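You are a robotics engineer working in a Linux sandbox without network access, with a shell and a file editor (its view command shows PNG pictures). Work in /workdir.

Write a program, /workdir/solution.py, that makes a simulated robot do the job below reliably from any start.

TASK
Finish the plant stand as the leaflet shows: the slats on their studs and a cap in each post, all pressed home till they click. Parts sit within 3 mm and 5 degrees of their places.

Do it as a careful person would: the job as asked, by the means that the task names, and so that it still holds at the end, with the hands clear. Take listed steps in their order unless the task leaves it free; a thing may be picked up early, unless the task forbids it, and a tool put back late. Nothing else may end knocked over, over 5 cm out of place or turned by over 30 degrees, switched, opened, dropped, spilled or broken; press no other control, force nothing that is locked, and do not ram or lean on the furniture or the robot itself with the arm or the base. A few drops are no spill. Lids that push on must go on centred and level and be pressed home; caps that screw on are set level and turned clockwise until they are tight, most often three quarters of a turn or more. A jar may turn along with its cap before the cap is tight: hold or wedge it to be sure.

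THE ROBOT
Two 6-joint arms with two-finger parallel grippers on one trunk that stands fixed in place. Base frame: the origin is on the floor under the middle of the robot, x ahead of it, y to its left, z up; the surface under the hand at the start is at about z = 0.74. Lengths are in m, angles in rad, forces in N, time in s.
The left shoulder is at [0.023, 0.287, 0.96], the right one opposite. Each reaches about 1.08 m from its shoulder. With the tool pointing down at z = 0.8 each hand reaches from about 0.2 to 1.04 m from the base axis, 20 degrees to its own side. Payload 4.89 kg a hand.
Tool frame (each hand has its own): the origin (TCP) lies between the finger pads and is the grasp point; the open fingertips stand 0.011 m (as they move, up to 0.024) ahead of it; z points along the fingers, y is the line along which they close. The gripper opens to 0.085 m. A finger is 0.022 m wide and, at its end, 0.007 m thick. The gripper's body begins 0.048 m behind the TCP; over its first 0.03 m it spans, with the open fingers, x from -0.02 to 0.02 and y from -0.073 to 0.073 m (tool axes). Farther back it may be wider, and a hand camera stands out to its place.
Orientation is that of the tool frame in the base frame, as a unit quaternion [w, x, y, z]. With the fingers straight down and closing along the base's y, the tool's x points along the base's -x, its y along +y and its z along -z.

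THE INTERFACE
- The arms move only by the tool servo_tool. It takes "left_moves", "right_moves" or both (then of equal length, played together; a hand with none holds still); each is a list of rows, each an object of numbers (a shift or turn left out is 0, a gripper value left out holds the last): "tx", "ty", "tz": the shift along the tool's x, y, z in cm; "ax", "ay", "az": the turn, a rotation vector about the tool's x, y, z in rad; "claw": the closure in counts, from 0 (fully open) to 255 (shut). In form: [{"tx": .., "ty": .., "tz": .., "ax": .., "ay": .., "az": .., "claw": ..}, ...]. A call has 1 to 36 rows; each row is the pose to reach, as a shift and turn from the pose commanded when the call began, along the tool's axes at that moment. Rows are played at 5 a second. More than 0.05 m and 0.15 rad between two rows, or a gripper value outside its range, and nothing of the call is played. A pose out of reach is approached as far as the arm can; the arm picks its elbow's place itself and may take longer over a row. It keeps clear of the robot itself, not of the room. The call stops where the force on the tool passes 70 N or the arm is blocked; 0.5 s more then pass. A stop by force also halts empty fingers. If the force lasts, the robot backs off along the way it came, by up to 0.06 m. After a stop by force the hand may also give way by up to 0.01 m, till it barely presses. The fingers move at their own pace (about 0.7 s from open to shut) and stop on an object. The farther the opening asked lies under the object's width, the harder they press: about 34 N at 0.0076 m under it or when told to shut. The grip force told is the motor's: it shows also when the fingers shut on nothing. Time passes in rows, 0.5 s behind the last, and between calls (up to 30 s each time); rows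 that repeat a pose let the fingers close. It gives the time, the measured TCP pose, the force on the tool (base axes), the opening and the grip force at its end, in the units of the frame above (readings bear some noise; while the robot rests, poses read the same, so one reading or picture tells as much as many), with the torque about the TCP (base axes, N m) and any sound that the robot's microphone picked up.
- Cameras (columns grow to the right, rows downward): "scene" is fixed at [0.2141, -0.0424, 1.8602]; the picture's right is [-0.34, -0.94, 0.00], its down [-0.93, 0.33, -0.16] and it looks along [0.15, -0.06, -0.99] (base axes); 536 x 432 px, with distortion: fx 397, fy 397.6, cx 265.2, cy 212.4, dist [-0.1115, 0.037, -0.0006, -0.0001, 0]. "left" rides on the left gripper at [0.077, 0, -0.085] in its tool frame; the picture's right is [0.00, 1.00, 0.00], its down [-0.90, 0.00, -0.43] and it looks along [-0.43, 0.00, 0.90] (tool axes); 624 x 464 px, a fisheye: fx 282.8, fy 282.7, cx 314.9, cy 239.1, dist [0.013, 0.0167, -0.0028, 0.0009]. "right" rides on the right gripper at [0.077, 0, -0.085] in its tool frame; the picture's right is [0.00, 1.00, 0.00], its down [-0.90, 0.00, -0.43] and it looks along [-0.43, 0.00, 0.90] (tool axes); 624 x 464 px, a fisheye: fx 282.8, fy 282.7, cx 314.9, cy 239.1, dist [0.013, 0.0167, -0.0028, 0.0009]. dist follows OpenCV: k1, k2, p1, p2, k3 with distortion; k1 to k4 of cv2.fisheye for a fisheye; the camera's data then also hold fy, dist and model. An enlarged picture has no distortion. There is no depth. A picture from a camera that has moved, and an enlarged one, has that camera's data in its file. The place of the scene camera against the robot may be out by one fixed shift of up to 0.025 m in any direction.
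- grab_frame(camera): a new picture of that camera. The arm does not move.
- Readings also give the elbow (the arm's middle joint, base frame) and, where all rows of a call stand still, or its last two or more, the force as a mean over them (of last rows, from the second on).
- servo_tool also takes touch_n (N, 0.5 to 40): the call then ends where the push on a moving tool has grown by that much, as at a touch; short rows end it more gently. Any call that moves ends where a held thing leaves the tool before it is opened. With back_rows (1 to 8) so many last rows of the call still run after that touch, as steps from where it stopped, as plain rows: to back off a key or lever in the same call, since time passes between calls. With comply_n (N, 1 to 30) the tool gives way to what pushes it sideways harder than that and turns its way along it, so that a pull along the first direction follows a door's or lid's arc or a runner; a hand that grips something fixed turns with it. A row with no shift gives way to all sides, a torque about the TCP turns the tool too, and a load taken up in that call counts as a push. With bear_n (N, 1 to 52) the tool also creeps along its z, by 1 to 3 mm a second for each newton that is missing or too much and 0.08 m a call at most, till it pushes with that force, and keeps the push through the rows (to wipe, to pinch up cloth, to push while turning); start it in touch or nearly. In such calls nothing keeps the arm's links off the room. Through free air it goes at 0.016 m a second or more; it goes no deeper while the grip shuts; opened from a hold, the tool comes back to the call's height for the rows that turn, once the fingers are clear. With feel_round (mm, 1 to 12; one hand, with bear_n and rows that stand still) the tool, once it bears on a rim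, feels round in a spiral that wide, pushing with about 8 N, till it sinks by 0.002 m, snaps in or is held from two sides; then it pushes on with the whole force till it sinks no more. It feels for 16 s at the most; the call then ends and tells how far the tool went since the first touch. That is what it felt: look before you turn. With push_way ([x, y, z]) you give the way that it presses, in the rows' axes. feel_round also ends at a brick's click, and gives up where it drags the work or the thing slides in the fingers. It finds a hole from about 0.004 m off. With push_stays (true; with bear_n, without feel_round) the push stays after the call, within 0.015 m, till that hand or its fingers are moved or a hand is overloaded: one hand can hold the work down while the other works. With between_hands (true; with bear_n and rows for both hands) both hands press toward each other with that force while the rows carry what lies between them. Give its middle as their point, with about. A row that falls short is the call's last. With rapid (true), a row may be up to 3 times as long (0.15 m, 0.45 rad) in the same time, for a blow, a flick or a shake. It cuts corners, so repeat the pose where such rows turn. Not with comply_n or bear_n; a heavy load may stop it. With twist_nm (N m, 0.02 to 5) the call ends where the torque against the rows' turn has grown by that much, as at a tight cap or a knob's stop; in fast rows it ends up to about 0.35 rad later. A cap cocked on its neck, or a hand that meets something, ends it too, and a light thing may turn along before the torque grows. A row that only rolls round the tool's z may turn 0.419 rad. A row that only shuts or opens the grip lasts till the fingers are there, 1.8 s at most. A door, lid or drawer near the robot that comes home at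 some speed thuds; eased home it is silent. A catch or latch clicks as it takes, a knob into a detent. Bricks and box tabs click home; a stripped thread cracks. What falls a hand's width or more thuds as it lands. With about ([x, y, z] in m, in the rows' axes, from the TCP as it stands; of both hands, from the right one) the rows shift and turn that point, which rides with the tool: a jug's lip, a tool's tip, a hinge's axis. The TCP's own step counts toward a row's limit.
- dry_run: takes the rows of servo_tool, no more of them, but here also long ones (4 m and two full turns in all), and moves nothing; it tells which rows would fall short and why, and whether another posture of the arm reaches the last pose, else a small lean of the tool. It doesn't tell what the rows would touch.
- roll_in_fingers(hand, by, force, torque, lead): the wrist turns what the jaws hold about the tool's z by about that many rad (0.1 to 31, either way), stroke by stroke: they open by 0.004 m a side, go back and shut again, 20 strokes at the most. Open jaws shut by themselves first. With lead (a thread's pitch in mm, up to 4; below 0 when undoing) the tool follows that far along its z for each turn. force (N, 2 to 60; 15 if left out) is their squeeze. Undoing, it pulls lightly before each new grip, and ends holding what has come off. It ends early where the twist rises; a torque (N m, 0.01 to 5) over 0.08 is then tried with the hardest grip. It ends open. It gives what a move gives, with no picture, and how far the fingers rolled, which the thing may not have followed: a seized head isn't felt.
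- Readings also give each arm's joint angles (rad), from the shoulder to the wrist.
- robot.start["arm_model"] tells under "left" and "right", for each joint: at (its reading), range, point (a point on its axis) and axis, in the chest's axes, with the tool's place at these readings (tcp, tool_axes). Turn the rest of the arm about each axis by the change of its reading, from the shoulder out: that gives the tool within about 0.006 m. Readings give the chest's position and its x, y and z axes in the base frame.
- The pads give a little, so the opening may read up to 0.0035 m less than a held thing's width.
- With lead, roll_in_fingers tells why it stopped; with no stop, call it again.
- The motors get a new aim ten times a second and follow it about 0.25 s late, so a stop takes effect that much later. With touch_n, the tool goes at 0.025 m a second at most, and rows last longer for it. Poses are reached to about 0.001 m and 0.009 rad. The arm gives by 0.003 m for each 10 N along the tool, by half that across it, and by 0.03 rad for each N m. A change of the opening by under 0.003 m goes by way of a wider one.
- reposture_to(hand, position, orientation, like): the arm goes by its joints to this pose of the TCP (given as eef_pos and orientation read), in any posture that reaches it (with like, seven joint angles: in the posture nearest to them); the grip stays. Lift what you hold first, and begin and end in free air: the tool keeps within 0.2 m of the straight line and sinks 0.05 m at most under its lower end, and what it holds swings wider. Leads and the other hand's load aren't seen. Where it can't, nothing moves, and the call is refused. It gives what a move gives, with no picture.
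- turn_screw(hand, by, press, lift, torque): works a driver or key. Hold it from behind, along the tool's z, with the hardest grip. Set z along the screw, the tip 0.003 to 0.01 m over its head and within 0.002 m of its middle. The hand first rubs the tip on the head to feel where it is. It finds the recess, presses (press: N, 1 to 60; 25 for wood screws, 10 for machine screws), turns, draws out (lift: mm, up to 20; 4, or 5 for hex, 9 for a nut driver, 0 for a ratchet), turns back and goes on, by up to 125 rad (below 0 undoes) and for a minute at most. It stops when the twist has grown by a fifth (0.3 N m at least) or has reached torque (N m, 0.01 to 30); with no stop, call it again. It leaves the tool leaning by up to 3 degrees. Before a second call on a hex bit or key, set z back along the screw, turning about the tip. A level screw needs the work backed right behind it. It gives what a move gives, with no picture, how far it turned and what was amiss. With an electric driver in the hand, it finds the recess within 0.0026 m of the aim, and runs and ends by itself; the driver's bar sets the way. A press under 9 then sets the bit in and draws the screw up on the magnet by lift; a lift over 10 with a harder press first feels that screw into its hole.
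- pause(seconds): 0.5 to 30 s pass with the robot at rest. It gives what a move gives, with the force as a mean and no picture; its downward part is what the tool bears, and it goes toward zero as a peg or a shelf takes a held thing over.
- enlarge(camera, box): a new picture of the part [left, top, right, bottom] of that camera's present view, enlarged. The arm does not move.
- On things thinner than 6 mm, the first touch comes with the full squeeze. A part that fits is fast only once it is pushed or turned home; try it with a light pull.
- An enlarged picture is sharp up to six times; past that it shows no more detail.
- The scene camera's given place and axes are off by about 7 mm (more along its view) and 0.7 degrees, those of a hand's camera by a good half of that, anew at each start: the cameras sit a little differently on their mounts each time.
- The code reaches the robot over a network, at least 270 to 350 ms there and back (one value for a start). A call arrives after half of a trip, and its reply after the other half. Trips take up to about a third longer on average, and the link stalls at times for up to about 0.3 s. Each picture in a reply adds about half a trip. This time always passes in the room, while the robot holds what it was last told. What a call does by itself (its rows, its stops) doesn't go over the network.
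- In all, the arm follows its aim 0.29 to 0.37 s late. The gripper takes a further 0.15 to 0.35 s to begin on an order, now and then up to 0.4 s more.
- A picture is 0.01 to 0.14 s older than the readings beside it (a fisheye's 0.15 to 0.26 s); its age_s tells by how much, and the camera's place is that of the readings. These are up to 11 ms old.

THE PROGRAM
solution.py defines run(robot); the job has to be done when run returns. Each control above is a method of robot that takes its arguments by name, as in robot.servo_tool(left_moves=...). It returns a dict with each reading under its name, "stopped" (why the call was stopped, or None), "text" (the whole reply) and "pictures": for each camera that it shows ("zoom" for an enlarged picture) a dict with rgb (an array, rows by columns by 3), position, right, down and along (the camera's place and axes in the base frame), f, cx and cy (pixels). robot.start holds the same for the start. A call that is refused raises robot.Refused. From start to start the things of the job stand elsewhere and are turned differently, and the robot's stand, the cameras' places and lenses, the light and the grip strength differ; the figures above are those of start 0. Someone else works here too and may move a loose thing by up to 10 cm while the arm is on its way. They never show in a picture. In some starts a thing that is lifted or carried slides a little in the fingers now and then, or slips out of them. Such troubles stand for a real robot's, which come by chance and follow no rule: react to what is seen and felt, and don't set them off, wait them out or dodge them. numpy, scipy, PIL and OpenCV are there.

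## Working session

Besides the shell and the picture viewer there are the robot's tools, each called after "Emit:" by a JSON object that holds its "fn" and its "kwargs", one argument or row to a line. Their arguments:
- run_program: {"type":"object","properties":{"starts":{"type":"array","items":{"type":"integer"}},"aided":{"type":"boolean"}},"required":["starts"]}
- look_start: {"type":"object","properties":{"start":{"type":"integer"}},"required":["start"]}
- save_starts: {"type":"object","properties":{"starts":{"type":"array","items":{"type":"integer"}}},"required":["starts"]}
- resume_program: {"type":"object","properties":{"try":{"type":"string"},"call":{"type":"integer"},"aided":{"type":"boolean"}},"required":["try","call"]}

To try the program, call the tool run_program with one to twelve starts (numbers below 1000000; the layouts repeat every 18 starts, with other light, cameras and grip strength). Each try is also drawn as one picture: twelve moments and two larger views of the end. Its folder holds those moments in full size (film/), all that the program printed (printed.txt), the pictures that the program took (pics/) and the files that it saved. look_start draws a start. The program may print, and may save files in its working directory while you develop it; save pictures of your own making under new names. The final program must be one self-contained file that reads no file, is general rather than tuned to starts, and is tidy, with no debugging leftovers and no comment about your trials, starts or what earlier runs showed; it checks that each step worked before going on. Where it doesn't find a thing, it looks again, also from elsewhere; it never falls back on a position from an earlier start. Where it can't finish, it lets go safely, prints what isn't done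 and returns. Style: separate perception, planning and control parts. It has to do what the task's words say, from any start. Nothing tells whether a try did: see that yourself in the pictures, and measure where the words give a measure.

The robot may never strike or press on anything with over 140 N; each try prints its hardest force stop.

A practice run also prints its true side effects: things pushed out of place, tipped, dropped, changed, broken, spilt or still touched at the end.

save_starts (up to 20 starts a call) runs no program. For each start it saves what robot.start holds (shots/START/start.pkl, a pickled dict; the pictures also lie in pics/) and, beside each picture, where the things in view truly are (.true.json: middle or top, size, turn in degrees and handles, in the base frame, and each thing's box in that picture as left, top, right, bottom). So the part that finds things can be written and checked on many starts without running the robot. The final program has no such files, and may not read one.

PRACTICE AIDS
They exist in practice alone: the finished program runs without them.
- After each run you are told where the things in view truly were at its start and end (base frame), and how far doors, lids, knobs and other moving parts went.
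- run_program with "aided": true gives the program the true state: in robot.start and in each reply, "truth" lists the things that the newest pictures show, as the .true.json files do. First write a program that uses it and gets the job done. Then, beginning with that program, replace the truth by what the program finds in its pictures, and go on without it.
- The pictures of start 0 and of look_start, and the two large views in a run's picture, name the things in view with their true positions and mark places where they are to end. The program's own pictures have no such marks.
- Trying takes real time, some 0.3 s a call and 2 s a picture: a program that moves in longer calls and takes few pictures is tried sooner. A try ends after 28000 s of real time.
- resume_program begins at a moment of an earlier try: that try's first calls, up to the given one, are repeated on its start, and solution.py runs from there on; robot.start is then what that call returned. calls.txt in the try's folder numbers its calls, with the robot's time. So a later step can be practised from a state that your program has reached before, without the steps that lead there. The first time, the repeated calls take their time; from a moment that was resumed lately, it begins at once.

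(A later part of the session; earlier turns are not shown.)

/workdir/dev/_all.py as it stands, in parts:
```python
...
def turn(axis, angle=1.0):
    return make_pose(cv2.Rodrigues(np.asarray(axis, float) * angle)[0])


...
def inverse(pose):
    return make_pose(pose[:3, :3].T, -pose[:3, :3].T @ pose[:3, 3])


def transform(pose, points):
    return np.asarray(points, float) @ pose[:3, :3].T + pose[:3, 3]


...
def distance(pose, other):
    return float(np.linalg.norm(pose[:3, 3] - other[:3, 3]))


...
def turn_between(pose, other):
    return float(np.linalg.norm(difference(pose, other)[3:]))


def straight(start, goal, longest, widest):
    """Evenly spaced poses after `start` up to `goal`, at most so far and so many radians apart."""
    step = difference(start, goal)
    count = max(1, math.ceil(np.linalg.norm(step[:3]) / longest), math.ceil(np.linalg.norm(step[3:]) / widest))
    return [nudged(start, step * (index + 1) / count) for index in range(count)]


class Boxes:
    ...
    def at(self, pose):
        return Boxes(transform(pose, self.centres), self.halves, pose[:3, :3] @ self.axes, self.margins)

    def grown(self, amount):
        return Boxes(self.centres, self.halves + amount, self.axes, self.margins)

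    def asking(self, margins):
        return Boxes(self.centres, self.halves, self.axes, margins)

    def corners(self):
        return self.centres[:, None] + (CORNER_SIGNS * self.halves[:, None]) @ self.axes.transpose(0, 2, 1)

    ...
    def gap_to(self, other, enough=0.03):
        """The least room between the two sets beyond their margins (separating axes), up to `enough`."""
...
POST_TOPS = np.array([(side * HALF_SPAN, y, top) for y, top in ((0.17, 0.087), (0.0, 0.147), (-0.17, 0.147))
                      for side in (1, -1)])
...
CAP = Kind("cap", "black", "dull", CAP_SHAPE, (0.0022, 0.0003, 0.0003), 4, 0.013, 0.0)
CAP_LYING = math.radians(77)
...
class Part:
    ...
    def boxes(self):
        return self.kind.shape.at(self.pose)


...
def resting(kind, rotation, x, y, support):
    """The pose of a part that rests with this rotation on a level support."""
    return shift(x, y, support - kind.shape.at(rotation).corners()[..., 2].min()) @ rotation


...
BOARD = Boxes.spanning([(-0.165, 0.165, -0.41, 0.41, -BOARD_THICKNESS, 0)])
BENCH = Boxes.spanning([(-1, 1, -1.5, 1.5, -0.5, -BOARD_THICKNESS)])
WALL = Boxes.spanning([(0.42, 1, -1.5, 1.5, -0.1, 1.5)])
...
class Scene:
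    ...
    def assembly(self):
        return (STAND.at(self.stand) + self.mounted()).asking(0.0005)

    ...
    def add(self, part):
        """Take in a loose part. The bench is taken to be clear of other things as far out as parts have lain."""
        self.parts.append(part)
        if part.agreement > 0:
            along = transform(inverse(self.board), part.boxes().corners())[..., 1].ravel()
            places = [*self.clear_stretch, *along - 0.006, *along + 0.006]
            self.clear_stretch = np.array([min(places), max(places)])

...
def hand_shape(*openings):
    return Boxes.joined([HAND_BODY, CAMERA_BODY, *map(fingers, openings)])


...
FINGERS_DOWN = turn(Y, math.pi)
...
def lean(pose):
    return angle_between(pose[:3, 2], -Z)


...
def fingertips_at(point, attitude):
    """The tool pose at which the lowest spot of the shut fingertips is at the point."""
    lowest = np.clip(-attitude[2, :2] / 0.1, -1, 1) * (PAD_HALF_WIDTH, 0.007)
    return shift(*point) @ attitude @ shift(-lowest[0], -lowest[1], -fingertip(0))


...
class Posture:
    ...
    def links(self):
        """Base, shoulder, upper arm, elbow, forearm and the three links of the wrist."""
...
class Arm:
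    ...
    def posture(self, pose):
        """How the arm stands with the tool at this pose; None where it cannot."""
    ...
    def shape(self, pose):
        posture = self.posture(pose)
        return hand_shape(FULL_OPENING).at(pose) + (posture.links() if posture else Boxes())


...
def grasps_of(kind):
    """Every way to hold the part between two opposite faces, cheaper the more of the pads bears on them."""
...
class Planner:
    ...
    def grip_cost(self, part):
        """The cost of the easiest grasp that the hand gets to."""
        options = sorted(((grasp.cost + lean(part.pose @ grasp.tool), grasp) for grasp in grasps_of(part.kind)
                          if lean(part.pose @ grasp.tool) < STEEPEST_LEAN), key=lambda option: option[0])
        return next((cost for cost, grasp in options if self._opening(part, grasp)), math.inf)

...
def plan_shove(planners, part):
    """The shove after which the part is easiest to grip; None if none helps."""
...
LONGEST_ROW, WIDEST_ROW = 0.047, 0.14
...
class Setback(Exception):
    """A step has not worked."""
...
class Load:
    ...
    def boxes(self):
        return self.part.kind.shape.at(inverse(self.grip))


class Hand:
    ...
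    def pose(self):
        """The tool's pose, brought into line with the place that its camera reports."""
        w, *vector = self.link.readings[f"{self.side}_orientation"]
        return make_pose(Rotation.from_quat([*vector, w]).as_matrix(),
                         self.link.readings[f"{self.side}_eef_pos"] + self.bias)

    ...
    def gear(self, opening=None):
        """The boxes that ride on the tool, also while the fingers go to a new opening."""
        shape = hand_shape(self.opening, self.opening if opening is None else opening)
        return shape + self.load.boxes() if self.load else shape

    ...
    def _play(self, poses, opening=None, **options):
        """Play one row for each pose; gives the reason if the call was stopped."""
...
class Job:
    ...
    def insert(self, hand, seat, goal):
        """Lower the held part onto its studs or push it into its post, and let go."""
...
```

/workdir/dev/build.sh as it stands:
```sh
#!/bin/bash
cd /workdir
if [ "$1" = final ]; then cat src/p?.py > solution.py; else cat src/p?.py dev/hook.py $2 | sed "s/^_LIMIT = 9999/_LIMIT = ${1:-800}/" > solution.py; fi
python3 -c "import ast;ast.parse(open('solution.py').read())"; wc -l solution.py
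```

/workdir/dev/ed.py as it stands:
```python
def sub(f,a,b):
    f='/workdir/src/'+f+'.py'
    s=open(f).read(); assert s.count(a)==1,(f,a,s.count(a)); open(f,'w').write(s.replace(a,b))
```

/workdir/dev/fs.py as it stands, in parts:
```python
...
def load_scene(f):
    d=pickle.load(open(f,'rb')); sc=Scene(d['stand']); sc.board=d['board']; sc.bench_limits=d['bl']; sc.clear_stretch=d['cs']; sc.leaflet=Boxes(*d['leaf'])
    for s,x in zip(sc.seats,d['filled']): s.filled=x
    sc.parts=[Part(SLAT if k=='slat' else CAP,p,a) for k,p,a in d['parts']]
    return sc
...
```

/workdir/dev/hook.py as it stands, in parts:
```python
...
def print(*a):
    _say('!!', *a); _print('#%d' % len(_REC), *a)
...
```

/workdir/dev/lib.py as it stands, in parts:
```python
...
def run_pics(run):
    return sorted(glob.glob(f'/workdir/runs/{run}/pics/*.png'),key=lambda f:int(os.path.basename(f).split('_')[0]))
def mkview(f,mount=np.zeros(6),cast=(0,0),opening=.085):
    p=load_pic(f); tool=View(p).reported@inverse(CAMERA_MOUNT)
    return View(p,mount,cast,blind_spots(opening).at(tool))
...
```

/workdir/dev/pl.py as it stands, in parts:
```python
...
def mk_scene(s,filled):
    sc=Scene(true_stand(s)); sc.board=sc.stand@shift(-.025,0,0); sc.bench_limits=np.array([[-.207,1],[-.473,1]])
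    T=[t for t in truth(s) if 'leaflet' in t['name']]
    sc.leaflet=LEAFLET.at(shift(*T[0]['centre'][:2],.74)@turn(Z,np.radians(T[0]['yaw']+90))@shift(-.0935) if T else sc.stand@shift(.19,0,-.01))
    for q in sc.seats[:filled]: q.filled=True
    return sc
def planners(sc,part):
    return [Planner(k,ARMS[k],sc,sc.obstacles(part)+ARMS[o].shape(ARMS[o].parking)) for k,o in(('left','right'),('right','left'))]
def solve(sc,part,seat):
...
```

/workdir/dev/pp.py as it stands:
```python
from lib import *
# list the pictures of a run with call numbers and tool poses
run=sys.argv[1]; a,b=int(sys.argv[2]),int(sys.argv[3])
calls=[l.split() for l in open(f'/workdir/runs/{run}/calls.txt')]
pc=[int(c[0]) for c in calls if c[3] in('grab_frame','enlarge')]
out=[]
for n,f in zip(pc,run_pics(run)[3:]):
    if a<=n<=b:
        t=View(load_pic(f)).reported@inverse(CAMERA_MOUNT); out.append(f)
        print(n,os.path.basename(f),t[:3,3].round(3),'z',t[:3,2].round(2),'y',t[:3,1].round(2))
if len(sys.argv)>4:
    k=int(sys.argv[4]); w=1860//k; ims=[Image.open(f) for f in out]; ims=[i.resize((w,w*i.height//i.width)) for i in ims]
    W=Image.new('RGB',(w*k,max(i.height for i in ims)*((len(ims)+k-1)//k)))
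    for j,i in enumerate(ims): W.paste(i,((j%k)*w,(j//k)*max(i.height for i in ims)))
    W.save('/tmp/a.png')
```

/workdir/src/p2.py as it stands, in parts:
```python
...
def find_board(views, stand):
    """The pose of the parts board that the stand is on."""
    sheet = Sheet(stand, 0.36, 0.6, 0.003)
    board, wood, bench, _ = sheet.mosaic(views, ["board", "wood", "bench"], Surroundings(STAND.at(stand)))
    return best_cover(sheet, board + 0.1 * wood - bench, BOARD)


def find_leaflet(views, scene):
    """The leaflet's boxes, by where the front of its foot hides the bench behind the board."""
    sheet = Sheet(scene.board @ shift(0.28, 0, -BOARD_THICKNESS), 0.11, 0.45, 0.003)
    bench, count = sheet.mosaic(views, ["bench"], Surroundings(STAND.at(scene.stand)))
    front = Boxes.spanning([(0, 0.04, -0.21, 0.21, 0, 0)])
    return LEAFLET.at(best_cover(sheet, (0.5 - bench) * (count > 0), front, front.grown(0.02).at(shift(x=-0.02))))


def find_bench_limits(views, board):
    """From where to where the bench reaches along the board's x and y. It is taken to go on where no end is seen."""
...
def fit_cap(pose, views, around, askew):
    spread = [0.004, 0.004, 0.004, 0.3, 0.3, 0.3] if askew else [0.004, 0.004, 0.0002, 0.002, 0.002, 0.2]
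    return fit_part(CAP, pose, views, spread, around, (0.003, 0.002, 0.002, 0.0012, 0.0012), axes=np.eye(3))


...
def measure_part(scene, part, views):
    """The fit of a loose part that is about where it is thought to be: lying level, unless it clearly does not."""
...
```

```bash
cd /workdir; cat dev/grab.py dev/mkresume.sh; cat dev/lib.py | head -40; cat dev/fs.py | head -50; ls dev; ls /tmp/*.pkl
```

```text
from replay import *
# store the job's state at a call of a run as plain arrays
import os
run,upto=sys.argv[1],int(sys.argv[2])
m,job=replay(run,upto); sc=job.scene
os.makedirs('/workdir/dev/scenes',exist_ok=True)
rd={k:v for k,v in job.link.readings.items() if k not in('pictures','truth','text')}
pickle.dump(dict(stand=sc.stand,board=sc.board,bl=sc.bench_limits,cs=sc.clear_stretch,leaf=(sc.leaflet.centres,sc.leaflet.halves,np.array(sc.leaflet.axes),np.array(sc.leaflet.margins)),filled=[s.filled for s in sc.seats],parts=[(p.kind.name,p.pose,p.agreement) for p in sc.parts],
  readings=rd,hands={k:(h.cast,h.mount_error,h.bias) for k,h in job.hands.items()},active=job.active.side),open(f'/workdir/dev/scenes/{run}_{upto}.pkl','wb'))
for p in sc.parts:
    l=m.inverse(sc.stand)@p.pose; print(run,p.kind.name,(l[:3,3]*1000).round(),l[:3,0].round(2),l[:3,2].round(2))
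#!/bin/bash
# dev/mkresume.sh SCENE LIMIT SEATS : build a solution that goes on from a stored state
cd /workdir
cat > /tmp/x_resume.py <<F


import base64 as _b64
_D = _pickle.loads(_b64.b64decode('$(base64 -w0 dev/scenes/$1.pkl)'))
_init = Job.__init__
def _init2(self, robot):
    pics = {k: robot.grab_frame(camera=k)['pictures'][k] for k in ('left', 'right')}
    robot.start = {**_D['readings'], **robot.start, 'pictures': pics}
    _init(self, robot)
def _gb(self):
    d = _D; sc = self.scene = Scene(d['stand']); sc.board = d['board']; sc.bench_limits = d['bl']; sc.clear_stretch = d['cs']; sc.leaflet = Boxes(*d['leaf'])
    for s, x in zip(sc.seats, d['filled']): s.filled = s.pressed = s.clicked = x
    sc.parts = [Part(SLAT if k == 'slat' else CAP, p, a) for k, p, a in d['parts']]
    for k, h in self.hands.items(): h.cast, h.mount_error, h.bias = d['hands'][k]
    self.active = self.hands[d['active']]
_ns = Job.next_seat
Job.next_seat = lambda self: None if all(s.pressed for s in self.scene.seats[:$3]) else _ns(self)
Job.__init__, Job.get_bearings = _init2, _gb
F
dev/build.sh $2 /tmp/x_resume.py
import sys,glob,pickle,json,time,os
src=''.join(open(f).read() for f in sorted(glob.glob('/workdir/src/p?.py')))
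if open('/workdir/dev/_all.py').read()!=src:
    open(f'/tmp/_all{os.getpid()}.py','w').write(src); os.system(f'cp /tmp/_all{os.getpid()}.py /workdir/dev/_t{os.getpid()} && mv /workdir/dev/_t{os.getpid()} /workdir/dev/_all.py')
sys.path.insert(0,'/workdir/dev')
from _all import *
np.set_printoptions(precision=4,suppress=True,linewidth=170)
def truth(s):
    th={}
    for k in (s%18,s%18+18):
      for c in ['scene','left','right']:
        for t in json.load(open(f'/workdir/shots/{k}/pics/000_{c}.true.json'))['things']: th[(t['name'],tuple(t['centre']))]=t
    return list(th.values())
def true_stand(s):
    fr=[t for t in truth(s) if t['name']=='stand frame'][0]
    return shift(*fr['centre'][:2],.75)@turn(Z,np.radians(fr['yaw']+90))
def q2R(q): return Rotation.from_quat([*q[1:],q[0]]).as_matrix()
def draw_boxes(im,view,boxes,col=(0,0,255),k=1):
    for c in boxes.corners():
        for i in range(8):
            for b in (1,2,4):
                if not i&b:
                    u=view.project(c[i]+np.linspace(0,1,8)[:,None]*(c[i|b]-c[i]))
                    if (u>-999).all(): cv2.polylines(im,[np.round(((u+.5)*k-.5)*8).astype(np.int32)],False,col,1,cv2.LINE_AA,3)
def true_part(t):
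    if 'slat' in t['name']:
        return Part(SLAT,shift(*t['centre'])@turn(Z,np.radians(t['yaw']+90)))
    return Part(CAP,shift(*t['centre'])@turn(Z,np.radians(t['yaw']))@turn(Y,np.radians(t['tilt']))@shift(z=.0065))
from PIL import Image
def load_pic(f):
    p=json.load(open(f[:-4]+'.json')); p['rgb']=np.array(Image.open(f).convert('RGB')); return p
def run_pics(run):
    return sorted(glob.glob(f'/workdir/runs/{run}/pics/*.png'),key=lambda f:int(os.path.basename(f).split('_')[0]))
def mkview(f,mount=np.zeros(6),cast=(0,0),opening=.085):
    p=load_pic(f); tool=View(p).reported@inverse(CAMERA_MOUNT)
    return View(p,mount,cast,blind_spots(opening).at(tool))
def show_maps(v,names):
    return np.hstack([v.rgb]+[np.dstack([(v.map(n)*255).astype(np.uint8)]*3) for n in names])
def load_rec(run):
    """start, list of (name,args,reply) with pictures filled in"""
from pl import *
import glob
# recorded fallen-part scenes
def load_scene(f):
    d=pickle.load(open(f,'rb')); sc=Scene(d['stand']); sc.board=d['board']; sc.bench_limits=d['bl']; sc.clear_stretch=d['cs']; sc.leaflet=Boxes(*d['leaf'])
    for s,x in zip(sc.seats,d['filled']): s.filled=x
    sc.parts=[Part(SLAT if k=='slat' else CAP,p,a) for k,p,a in d['parts']]
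    return sc
if __name__=='__main__':
    print(len(grasps_of(SLAT)))
    for f in sorted(glob.glob('/workdir/dev/scenes/*.pkl')):
        sc=load_scene(f); seat=next(s for s in sc.seats if not s.filled); part=parts_for(sc,seat)[0]; t=time.time()
        print(f[-22:],sc.lies_on_stand(part),solve(sc,part,seat),'%.0fs'%(time.time()-t),flush=True)
_all.py
b1.py
b2.py
b3.py
b4.py
b5.py
b6.py
b7.py
b8.py
b9.py
ba1.py
ba2.py
base.py
build.sh
c1.py
c2.py
c3.py
cb.py
cc.py
chk.py
col.py
collect.py
dr.py
e1.py
e2.py
e3.py
e4.py
ed.py
fs.py
grab.py
h2.py
h3.py
h4.py
h5.py
h6.py
h7.py
h8.py
h9.py
held.py
hook.py
l.py
lf.py
lf2.py
lib.py
mc.py
mc2.py
mem.py
mkresume.sh
mv.py
pl.py
pl2.py
pp.py
r1.py
replay.py
scenes
t1.py
t2.py
t3.py
t4.py
t5.py
t6.py
t7.py
t8.py
t9.py
tile.py
up.py
x_drag.py
x_stress.py
/tmp/caps.pkl
/tmp/fail1.pkl
/tmp/fail11.pkl
/tmp/fail12.pkl
/tmp/fail4.pkl
/tmp/fail5.pkl
/tmp/fail6.pkl
/tmp/t3.pkl
```

```bash
cd /workdir; python3 dev/pp.py 027_start83 527 531 2
```

```text
527 586_zoom.png [ 0.928 -0.114  0.895] z [ 0.    0.44 -0.9 ] y [ 0.51 -0.78 -0.38]
529 588_zoom.png [ 0.869 -0.055  0.897] z [ 0.43 -0.   -0.9 ] y [ 0.78 -0.5   0.38]
531 591_zoom.png [ 0.928 -0.113  0.896] z [-0.    0.43 -0.9 ] y [ 0.5  -0.78 -0.38]
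```

View /tmp/a.png

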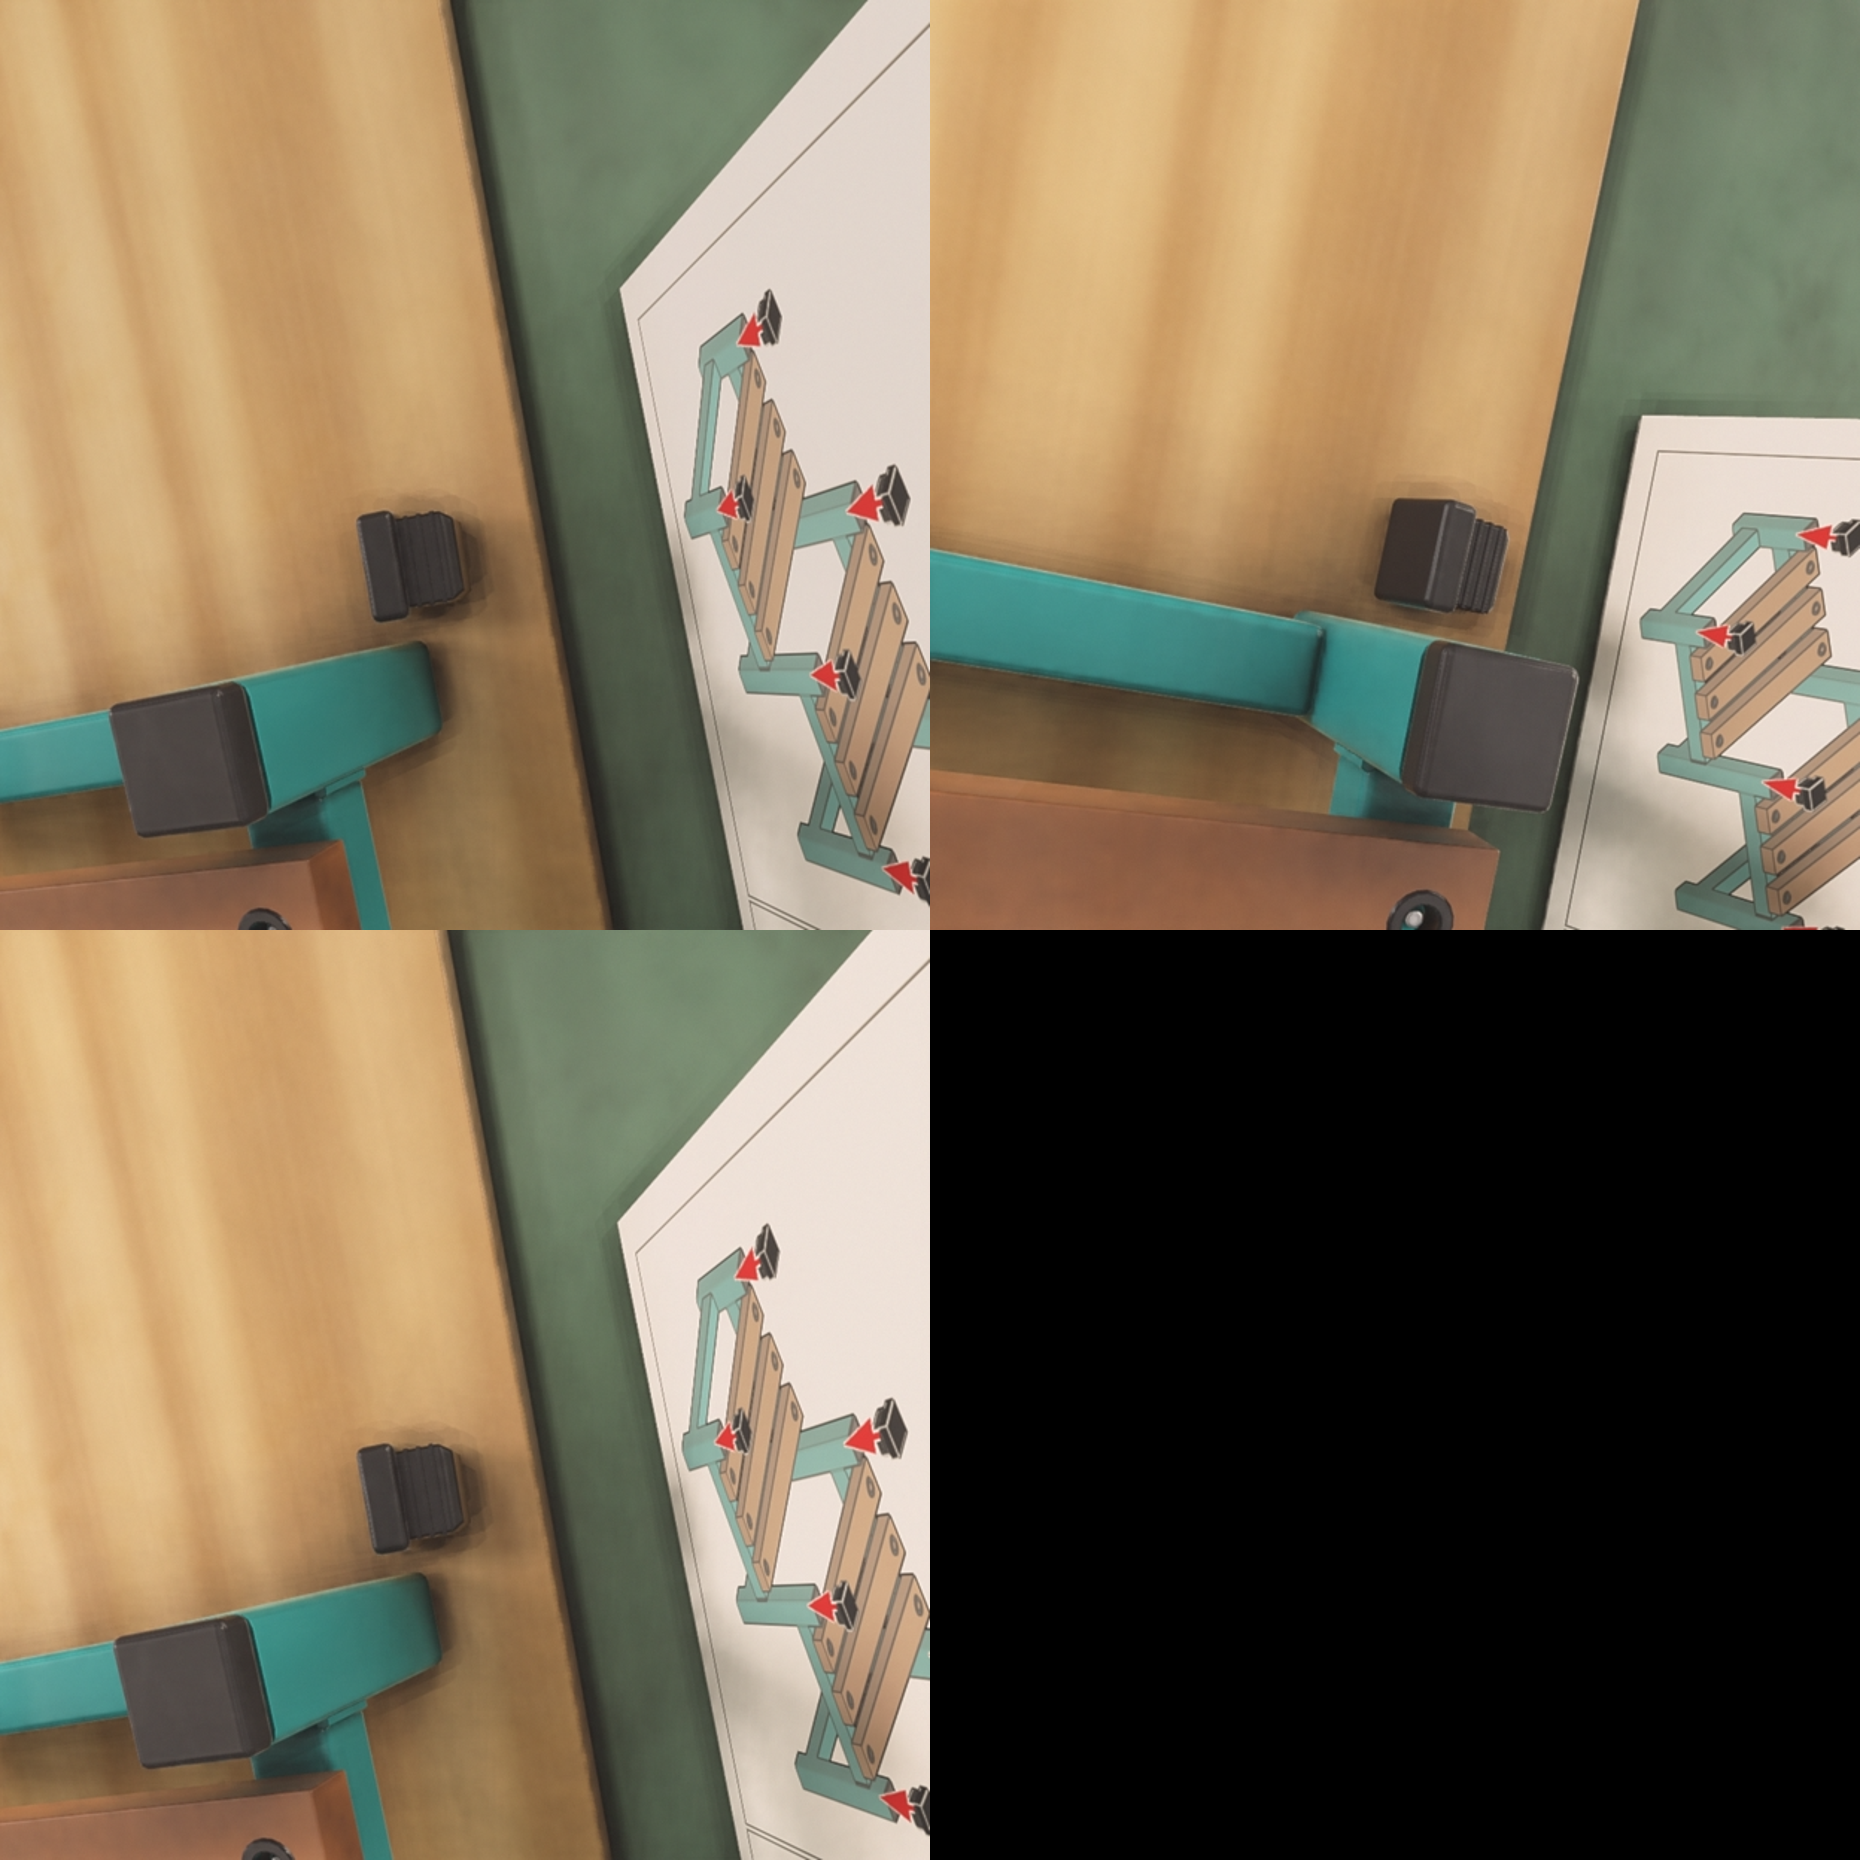

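```bash
cd /workdir; cat dev/pl.py; ls dev/scenes; sed -n 40,60p dev/lib.py; sed -n '/^def find_leaflet/,/^def find_bench/p' src/p2.py
```

```text
from lib import *
# offline planning for hemmed-in parts
_st=pickle.load(open('/workdir/shots/0/start.pkl','rb'))
_chest=make_pose(np.array(_st['chest axes']).T,_st['chest position'])
ARMS={k:Arm(_st['arm_model'][k],_chest) for k in('left','right')}
def mk_scene(s,filled):
    sc=Scene(true_stand(s)); sc.board=sc.stand@shift(-.025,0,0); sc.bench_limits=np.array([[-.207,1],[-.473,1]])
    T=[t for t in truth(s) if 'leaflet' in t['name']]
    sc.leaflet=LEAFLET.at(shift(*T[0]['centre'][:2],.74)@turn(Z,np.radians(T[0]['yaw']+90))@shift(-.0935) if T else sc.stand@shift(.19,0,-.01))
    for q in sc.seats[:filled]: q.filled=True
    return sc
def planners(sc,part):
    return [Planner(k,ARMS[k],sc,sc.obstacles(part)+ARMS[o].shape(ARMS[o].parking)) for k,o in(('left','right'),('right','left'))]
def solve(sc,part,seat):
    out=''
    for _ in range(3):
        P=planners(sc,part); r=plan_transfer(P,part,seat)
        if r: return out+'%s %s lean%.0f %s sl%.0f'%(r.side[0],'seat' if r.seat else 'stage',np.degrees(lean(part.pose@r.grasp.tool)),(r.way_out[:3,3]*1000).round(),r.grasp.off_centre*1000)+' give%.0f w%.0f goalz%s'%(np.degrees(lean(r.goal@r.grasp.tool)),r.grasp.width*1000,r.goal[2,:3].round(1))
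        sh=plan_shove(P,part)
        if not sh: return out+'NONE'
        out+=("push" if sh.from_behind else "drag")+"%s l%.0f "%((sh.travel[:2]@sc.stand[:2,:2]*1000).round(),np.degrees(lean(sh.start))); part.pose=shift(*sh.travel-sh.from_behind*RUN_UP*unit(sh.travel))@part.pose; sc.parts.remove(part); sc.add(part)
    return out+'NONE'
if __name__=='__main__':
    what=sys.argv[1]
    for s in map(int,sys.argv[2:]):
        if what=='slat':
            for x,y,yaw,n in [(-.025,-.203,1,5),(0,-.2,0,5),(.01,.2,0,2),(.04,.199,0,2),(-.01,-.199,0,3)]:
                sc=mk_scene(s,n); part=Part(SLAT,sc.stand@resting(SLAT,turn(Z,np.radians(yaw)),x,y,0),1); sc.add(part); t=time.time()
                print(s,x,y,solve(sc,part,sc.seats[n]),'%.0fs'%(time.time()-t),flush=True)
        else:
            for x,y,yaw in [(-.095,.085,10),(-.07,.085,30),(-.095,-.085,20),(-.06,-.085,40),(0,-.085,0),(.08,-.085,15),(.09,.085,5),(0,.2,20),(0,.026,0),(-.125,0,10),(.125,.17,0)]:
                sc=mk_scene(s,6); part=Part(CAP,sc.stand@resting(CAP,turn(Z,np.radians(yaw)),x,y,0),1); sc.add(part); t=time.time()
                print(s,x,y,yaw,solve(sc,part,sc.seats[6]),'%.0fs'%(time.time()-t),flush=True)
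019_start11_305.pkl
019_start20_175.pkl
019_start6_370.pkl
024_start73_167.pkl
024_start73_204.pkl
    """start, list of (name,args,reply) with pictures filled in"""
    start,R,L=pickle.load(open(f'/workdir/runs/{run}/rec.pkl','rb')); F=run_pics(run)
    for c,p in start['pictures'].items(): p['file']=[f for f in F[:3] if c in os.path.basename(f)][0]
    it=iter(F[3:])
    for n,a,r in R:
        if isinstance(r,dict) and r.get('pictures'):
            for p in r['pictures'].values(): p['file']=next(it)
    return start,R
def fill(p): return {**p,'rgb':np.array(Image.open(p['file']).convert('RGB'))}
class Data:
    def __init__(self,s,no='011'):
        self.s=s; run=f'{no}_start{s}'; self.start,self.R=load_rec(run)
        self.key,self.marks,self.stand,self.board,self.cal=pickle.load(open(f'/workdir/runs/{run}/cal.pkl','rb'))
        self.parts=[true_part(t) for t in truth(s) if 'slat' in t['name'] or 'cap' in t['name']]
    def views(self,a,b):
        V=[]
        for n,args,r in self.R[a:b]:
            if n in('grab_frame','enlarge') and args['camera']!='scene':
                p=fill(list(r['pictures'].values())[0]); m,c=self.cal[args['camera']]
                v=View(p,m,c,blind_spots(.085).at(View(p).reported@inverse(CAMERA_MOUNT))); v.side=args['camera']; v.truth=r.get('truth'); V.append(v)
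        return V
def find_leaflet(views, scene):
    """The leaflet's boxes, by where the front of its foot hides the bench behind the board."""
    sheet = Sheet(scene.board @ shift(0.28, 0, -BOARD_THICKNESS), 0.11, 0.45, 0.003)
    bench, count = sheet.mosaic(views, ["bench"], Surroundings(STAND.at(scene.stand)))
    front = Boxes.spanning([(0, 0.04, -0.21, 0.21, 0, 0)])
    return LEAFLET.at(best_cover(sheet, (0.5 - bench) * (count > 0), front, front.grown(0.02).at(shift(x=-0.02))))


def find_bench_limits(views, board):
```

```bash
cd /workdir; cat > dev/s83.py <<'E'
from pl import *
import collections
def scene83():
    F=run_pics('027_start83')
    sc=mk_scene(11,11)
    V=[mkview(f) for f in F[3:] if 'zoom' not in f][:20]
    sc.board=find_board(V,sc.stand); sc.bench_limits=find_bench_limits(V,sc.board); sc.leaflet=find_leaflet(V,sc)
    V=[mkview(f) for f in F[-2:]]
    fit=fit_cap(sc,np.array([.943,-.037,.762]),V) if 0 else None
    part=Part(CAP,resting(CAP,turn(Z,np.radians(43+90))@turn(Y,CAP_LYING),.938,-.033,.75),1); 
    f=measure_part(sc,part,V); part.pose=f.pose; print('ag',f.agreement)
    sc.add(part); return sc,part
if __name__=='__main__':
    sc,part=scene83()
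    L=inverse(sc.stand)
    print((L@part.pose).round(3)); print('leaf',(transform(L,sc.leaflet.centres)).round(3),(L[:3,:3]@sc.leaflet.axes[0]).round(2)); print((L@sc.board).round(3),sc.bench_limits)
    d=dict(stand=sc.stand,board=sc.board,bl=sc.bench_limits,cs=sc.clear_stretch,leaf=(sc.leaflet.centres,sc.leaflet.halves,np.array(sc.leaflet.axes),np.array(sc.leaflet.margins)),filled=[s.filled for s in sc.seats],parts=[(p.kind.name,p.pose,p.agreement) for p in sc.parts])
    pickle.dump(d,open('/workdir/dev/scenes/027_start83_x.pkl','wb'))
    t=time.time(); print(solve(sc,part,sc.seats[11]),time.time()-t)
E
python3 dev/s83.py; python3 dev/fs.py
```

```text
ag 0.8423236514522822
[[-0.225 -0.022 -0.974  0.108]
 [ 0.005 -1.     0.022  0.2  ]
 [-0.974 -0.     0.225  0.013]
 [ 0.     0.     0.     1.   ]]
leaf [[ 0.282  0.039 -0.007]
 [ 0.315  0.04   0.102]] [[ 1.   -0.03  0.  ]
 [ 0.03  1.    0.  ]
 [ 0.    0.    1.  ]]
[[ 1.     0.     0.    -0.024]
 [ 0.     1.     0.     0.   ]
 [ 0.     0.     1.     0.   ]
 [ 0.     0.     0.     1.   ]] [[-0.212  1.   ]
 [-1.     1.   ]]
NONE 9.770651578903198
9904
es/019_start11_305.pkl True r stage lean12 [ 63. -23.  77.] sl80 give36 w30 goalz[0. 0. 1.] 2s
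es/019_start20_175.pkl True push[68.  0.] l0 r stage lean53 [ 0.  0. 30.] sl80 give50 w15 goalz[0.  0.7 0.7] 35s
nes/019_start6_370.pkl True r stage lean16 [-139.   60.  136.] sl100 give64 w30 goalz[0.9 0.  0.5] 8s
es/024_start73_167.pkl False r seat lean0 [ 0.  0. 30.] sl0 give0 w30 goalz[0. 0. 1.] 0s
es/024_start73_204.pkl False r seat lean0 [ 0.  0. 30.] sl0 give0 w30 goalz[0. 0. 1.] 0s
enes/027_start83_x.pkl False NONE 9s
```

```bash
cd /workdir; cat > dev/dg.py <<'E'
from fs import *
def why(P,sc,pose,gear):
    po=P.arm.posture(pose)
    if po is None: return -1,'reach'
    body=gear.at(pose)+po.links()[3:]
    obs={'stand':sc.assembly(),'leaf':sc.leaflet,'board':(BOARD.grown((0.003,0.003,0))+BENCH).asking(0.001).at(sc.board),'wall':WALL.at(sc.board)}
    best=min(((body[i:i+1].gap_to(o),i,k) for i in range(len(body)) for k,o in obs.items()))
    return best[0],'box%d/%d %s strain%.2f'%(best[1],len(gear),best[2],po.strain)
if __name__=='__main__':
    sc=load_scene('/workdir/dev/scenes/027_start83_x.pkl'); part=sc.parts[0]; L=inverse(sc.stand)
    for P in planners(sc,part):
        R=[]
        for g in grasps_of(CAP):
            t=part.pose@g.tool
            if lean(t)<1.3 and P.arm.posture(t):
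                R.append((P.gap(t,hand_shape(g.width,g.width+.007)),g))
        R.sort(key=lambda r:-r[0]); print(P.side,len(R))
        for gap,g in R[:6]:
            t=part.pose@g.tool; print('  %.1f'%(gap*1000),'w%.0f'%(g.width*1000),'z',(L@t)[:3,2].round(2),'x',(L@t)[:3,0].round(2),why(P,sc,t,hand_shape(g.width,g.width+.007)))
        # shut fingertips on top
        top=part.boxes().corners().reshape(-1,3); top=top[top[:,2]>top[:,2].max()-.001].mean(0)
        R=[]
        for ln in np.arange(0,1.3,.15):
            for way in np.radians(np.arange(0,360,22.5)) if ln else [0]:
                for yaw in np.radians(np.arange(0,360,15)):
                    t=fingertips_at(top,turn((math.cos(way),math.sin(way),0),ln)@turn(Z,yaw)@FINGERS_DOWN)
                    R.append((P.gap(t,hand_shape(0),strain=1),t))
        R.sort(key=lambda r:-r[0]); print(' top: free',sum(r[0]>=0 for r in R),'of',len(R))
        for gap,t in R[:3]+sorted([r for r in R if r[0]>=0],key=lambda r:lean(r[1]))[:3]: print('  %.1f'%(gap*1000),'z',(L@t)[:3,2].round(2),'x',(L@t)[:3,0].round(2),why(P,sc,t,hand_shape(0)))
E
python3 dev/dg.py
```

```text
left 324
  -19.2 w25 z [ 0.57 -0.01 -0.82] x [-0.82  0.02 -0.57] (-0.019202726370060406, 'box21/22 stand strain0.21')
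  -19.2 w25 z [ 0.57 -0.01 -0.82] x [ 0.82 -0.02  0.57] (-0.019202726370060413, 'box17/22 stand strain0.79')
  -19.9 w25 z [ 0.57 -0.01 -0.82] x [-0.82  0.02 -0.57] (-0.01986136149347279, 'box12/22 stand strain0.24')
  -19.9 w25 z [ 0.57 -0.01 -0.82] x [ 0.82 -0.02  0.57] (-0.0198613614934728, 'box8/22 stand strain0.80')
  -19.9 w25 z [ 0.57 -0.01 -0.82] x [-0.82  0.02 -0.57] (-0.019926682941061608, 'box21/22 stand strain0.22')
  -19.9 w25 z [ 0.57 -0.01 -0.82] x [ 0.82 -0.02  0.57] (-0.019926682941061622, 'box17/22 stand strain0.79')
 top: free 6 of 3096
  8.1 z [ 0.8  -0.33 -0.5 ] x [0.44 0.89 0.11] (0.008095418170057657, 'box8/14 stand strain0.49')
  5.2 z [ 0.72 -0.3  -0.62] x [0.45 0.88 0.1 ] (0.005216061084530427, 'box8/14 stand strain0.59')
  1.2 z [ 0.63 -0.26 -0.73] x [0.47 0.88 0.09] (0.0012108180485501684, 'box8/14 stand strain0.64')
  1.2 z [ 0.63 -0.26 -0.73] x [0.47 0.88 0.09] (0.0012108180485501684, 'box8/14 stand strain0.64')
  5.2 z [ 0.72 -0.3  -0.62] x [0.45 0.88 0.1 ] (0.005216061084530427, 'box8/14 stand strain0.59')
  1.0 z [ 0.8  -0.33 -0.5 ] x [ 0.28 -0.53  0.8 ] (0.0009628180991559775, 'box1/14 stand strain0.30')
right 592
  -19.2 w25 z [ 0.57 -0.01 -0.82] x [-0.82  0.02 -0.57] (-0.019202726370060406, 'box21/22 stand strain1.38')
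  -19.2 w25 z [ 0.57 -0.01 -0.82] x [ 0.82 -0.02  0.57] (-0.019202726370060413, 'box17/22 stand strain1.38')
  -19.9 w25 z [ 0.57 -0.01 -0.82] x [-0.82  0.02 -0.57] (-0.01986136149347279, 'box12/22 stand strain1.41')
  -19.9 w25 z [ 0.57 -0.01 -0.82] x [ 0.82 -0.02  0.57] (-0.0198613614934728, 'box8/22 stand strain1.41')
  -19.9 w25 z [ 0.57 -0.01 -0.82] x [-0.82  0.02 -0.57] (-0.019926682941061608, 'box21/22 stand strain1.39')
  -19.9 w25 z [ 0.57 -0.01 -0.82] x [ 0.82 -0.02  0.57] (-0.019926682941061622, 'box17/22 stand strain1.39')
 top: free 0 of 3096
  -9.1 z [ 0.4   0.17 -0.9 ] x [-0.04  0.99  0.17] (-0.009117087968378785, 'box0/14 stand strain0.89')
  -9.1 z [ 0.4   0.17 -0.9 ] x [ 0.04 -0.99 -0.17] (-0.009117090473181199, 'box0/14 stand strain0.89')
  -9.2 z [ 0.52  0.22 -0.83] x [-0.28  0.96  0.07] (-0.0092226330686328, 'box8/14 stand strain0.56')
```

```bash
cd /workdir; cat dev/ed.py; python3 - <<'E'
import sys; sys.path.insert(0,'dev')
from ed import sub
sub('p4','''        while path:
            stretch, path = path[:18], path[18:]
            rows = [row for before, after in itertools.pairwise([self.pose, *stretch, stretch[-1]])
                    for row in straight(before, after, LONGEST_ROW, WIDEST_ROW)]
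            stopped = self._play(rows, opening)
            if stopped:
                raise Setback(f"the {self.side} arm was {stopped}")
            if distance(self.pose, stretch[-1]) > 0.03 or turn_between(self.pose, stretch[-1]) > 0.1:
''','''        while path:
            rows = []
            while path and len(rows) < 18:
                rows += straight(rows[-1] if rows else self.pose, path[0], LONGEST_ROW, WIDEST_ROW)
                path = path[1:]
            stopped = self._play(rows + rows[-1:], opening)
            if stopped:
                raise Setback(f"the {self.side} arm was {stopped}")
            if distance(self.pose, rows[-1]) > 0.03 or turn_between(self.pose, rows[-1]) > 0.1:
''')
E
cat > dev/sv.py <<'E'
from pl import *
# survey: caps that have fallen around the stand
def cases(n,seed=0,layouts=(0,1,4,6,7,8,11,15,3,12)):
    rng=np.random.default_rng(seed); out=[]
    while len(out)<n:
        s=layouts[len(out)%len(layouts)]; post=rng.integers(6); x,y=POST_TOPS[post,:2]+rng.normal(0,.035,2)
        tilt=rng.choice([0,np.pi,CAP_LYING],p=[.25,.2,.55]); yaw=rng.uniform(0,6.3)
        sc=mk_scene(s,6+post); sup=0 if x<.141 else -.01
        if abs(x-.141)<.012: continue
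        pose=sc.stand@resting(CAP,turn(Z,yaw)@turn(Y,tilt),x,y,sup)
        if CAP.shape.at(pose).gap_to(sc.assembly()+sc.leaflet)<0: continue
        if abs(x)<.095 and .03<abs(y)<.14 and rng.random()<.7: continue
        out.append((s,post,x,y,tilt,yaw,sup))
    return out
def make(c):
    s,post,x,y,tilt,yaw,sup=c
    sc=mk_scene(s,6+post); part=Part(CAP,sc.stand@resting(CAP,turn(Z,yaw)@turn(Y,tilt),x,y,sup),1); sc.add(part); return sc,part,sc.seats[6+post]
def label(c): return 'L%-2d x%4.0f y%4.0f t%3.0f'%(c[0],c[2]*1000,c[3]*1000,np.degrees(c[4]))
if __name__=='__main__':
    k=int(sys.argv[1])
    for i,c in list(enumerate(cases(100)))[k::2]:
        sc,part,seat=make(c); t=time.time(); P=planners(sc,part)
        r='grip' if min(p.grip_cost(part) for p in P)<9e9 else 'shove' if plan_shove(P,part) else 'NONE'
        print(i,label(c),r,'%.0fs'%(time.time()-t),flush=True)
E
python3 dev/lib.py; (python3 dev/sv.py 0 > /tmp/sv0.txt & python3 dev/sv.py 1 > /tmp/sv1.txt; wait); cat /tmp/sv?.txt | awk '{print $(NF-1)}' | sort | uniq -c; grep -h NONE /tmp/sv?.txt | sort -k4,4n -t x | paste - - -
```

```text
def sub(f,a,b):
    f='/workdir/src/'+f+'.py'
    s=open(f).read(); assert s.count(a)==1,(f,a,s.count(a)); open(f,'w').write(s.replace(a,b))
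     32 NONE
     64 grip
      4 shove
0 L0  x -82 y  46 t 77 NONE 4s	12 L4  x 120 y-140 t180 NONE 3s	13 L6  x  98 y 120 t 77 NONE 2s
15 L8  x -59 y  49 t 77 NONE 4s	16 L11 x -92 y 140 t 77 NONE 3s	2 L4  x 158 y-124 t 77 NONE 3s
21 L1  x 119 y 152 t 77 NONE 1s	24 L7  x  83 y  30 t  0 NONE 3s	28 L3  x  68 y 123 t 77 NONE 3s
34 L7  x -85 y 117 t 77 NONE 3s	36 L11 x-104 y 120 t 77 NONE 3s	42 L4  x 108 y-142 t180 NONE 3s
44 L7  x 122 y  36 t 77 NONE 3s	47 L15 x  76 y-144 t 77 NONE 1s	58 L3  x  99 y-142 t  0 NONE 3s
6 L11 x  97 y  70 t 77 NONE 2s	60 L0  x  84 y 103 t  0 NONE 4s	61 L1  x 114 y  37 t 77 NONE 1s
64 L7  x -93 y -40 t  0 NONE 3s	65 L8  x  80 y -47 t180 NONE 3s	69 L12 x  71 y  21 t 77 NONE 3s
7 L15 x  57 y 125 t 77 NONE 2s	73 L6  x 114 y  32 t 77 NONE 2s	8 L3  x  69 y  59 t  0 NONE 4s
80 L0  x 101 y  60 t  0 NONE 4s	84 L7  x -67 y  24 t 77 NONE 3s	85 L8  x -97 y  42 t  0 NONE 3s
86 L11 x 114 y  61 t 77 NONE 2s	89 L12 x  34 y  36 t 77 NONE 3s	9 L12 x 104 y-134 t 77 NONE 3s
92 L4  x-101 y 134 t 77 NONE 3s	96 L11 x -68 y 138 t 77 NONE 2s	
```

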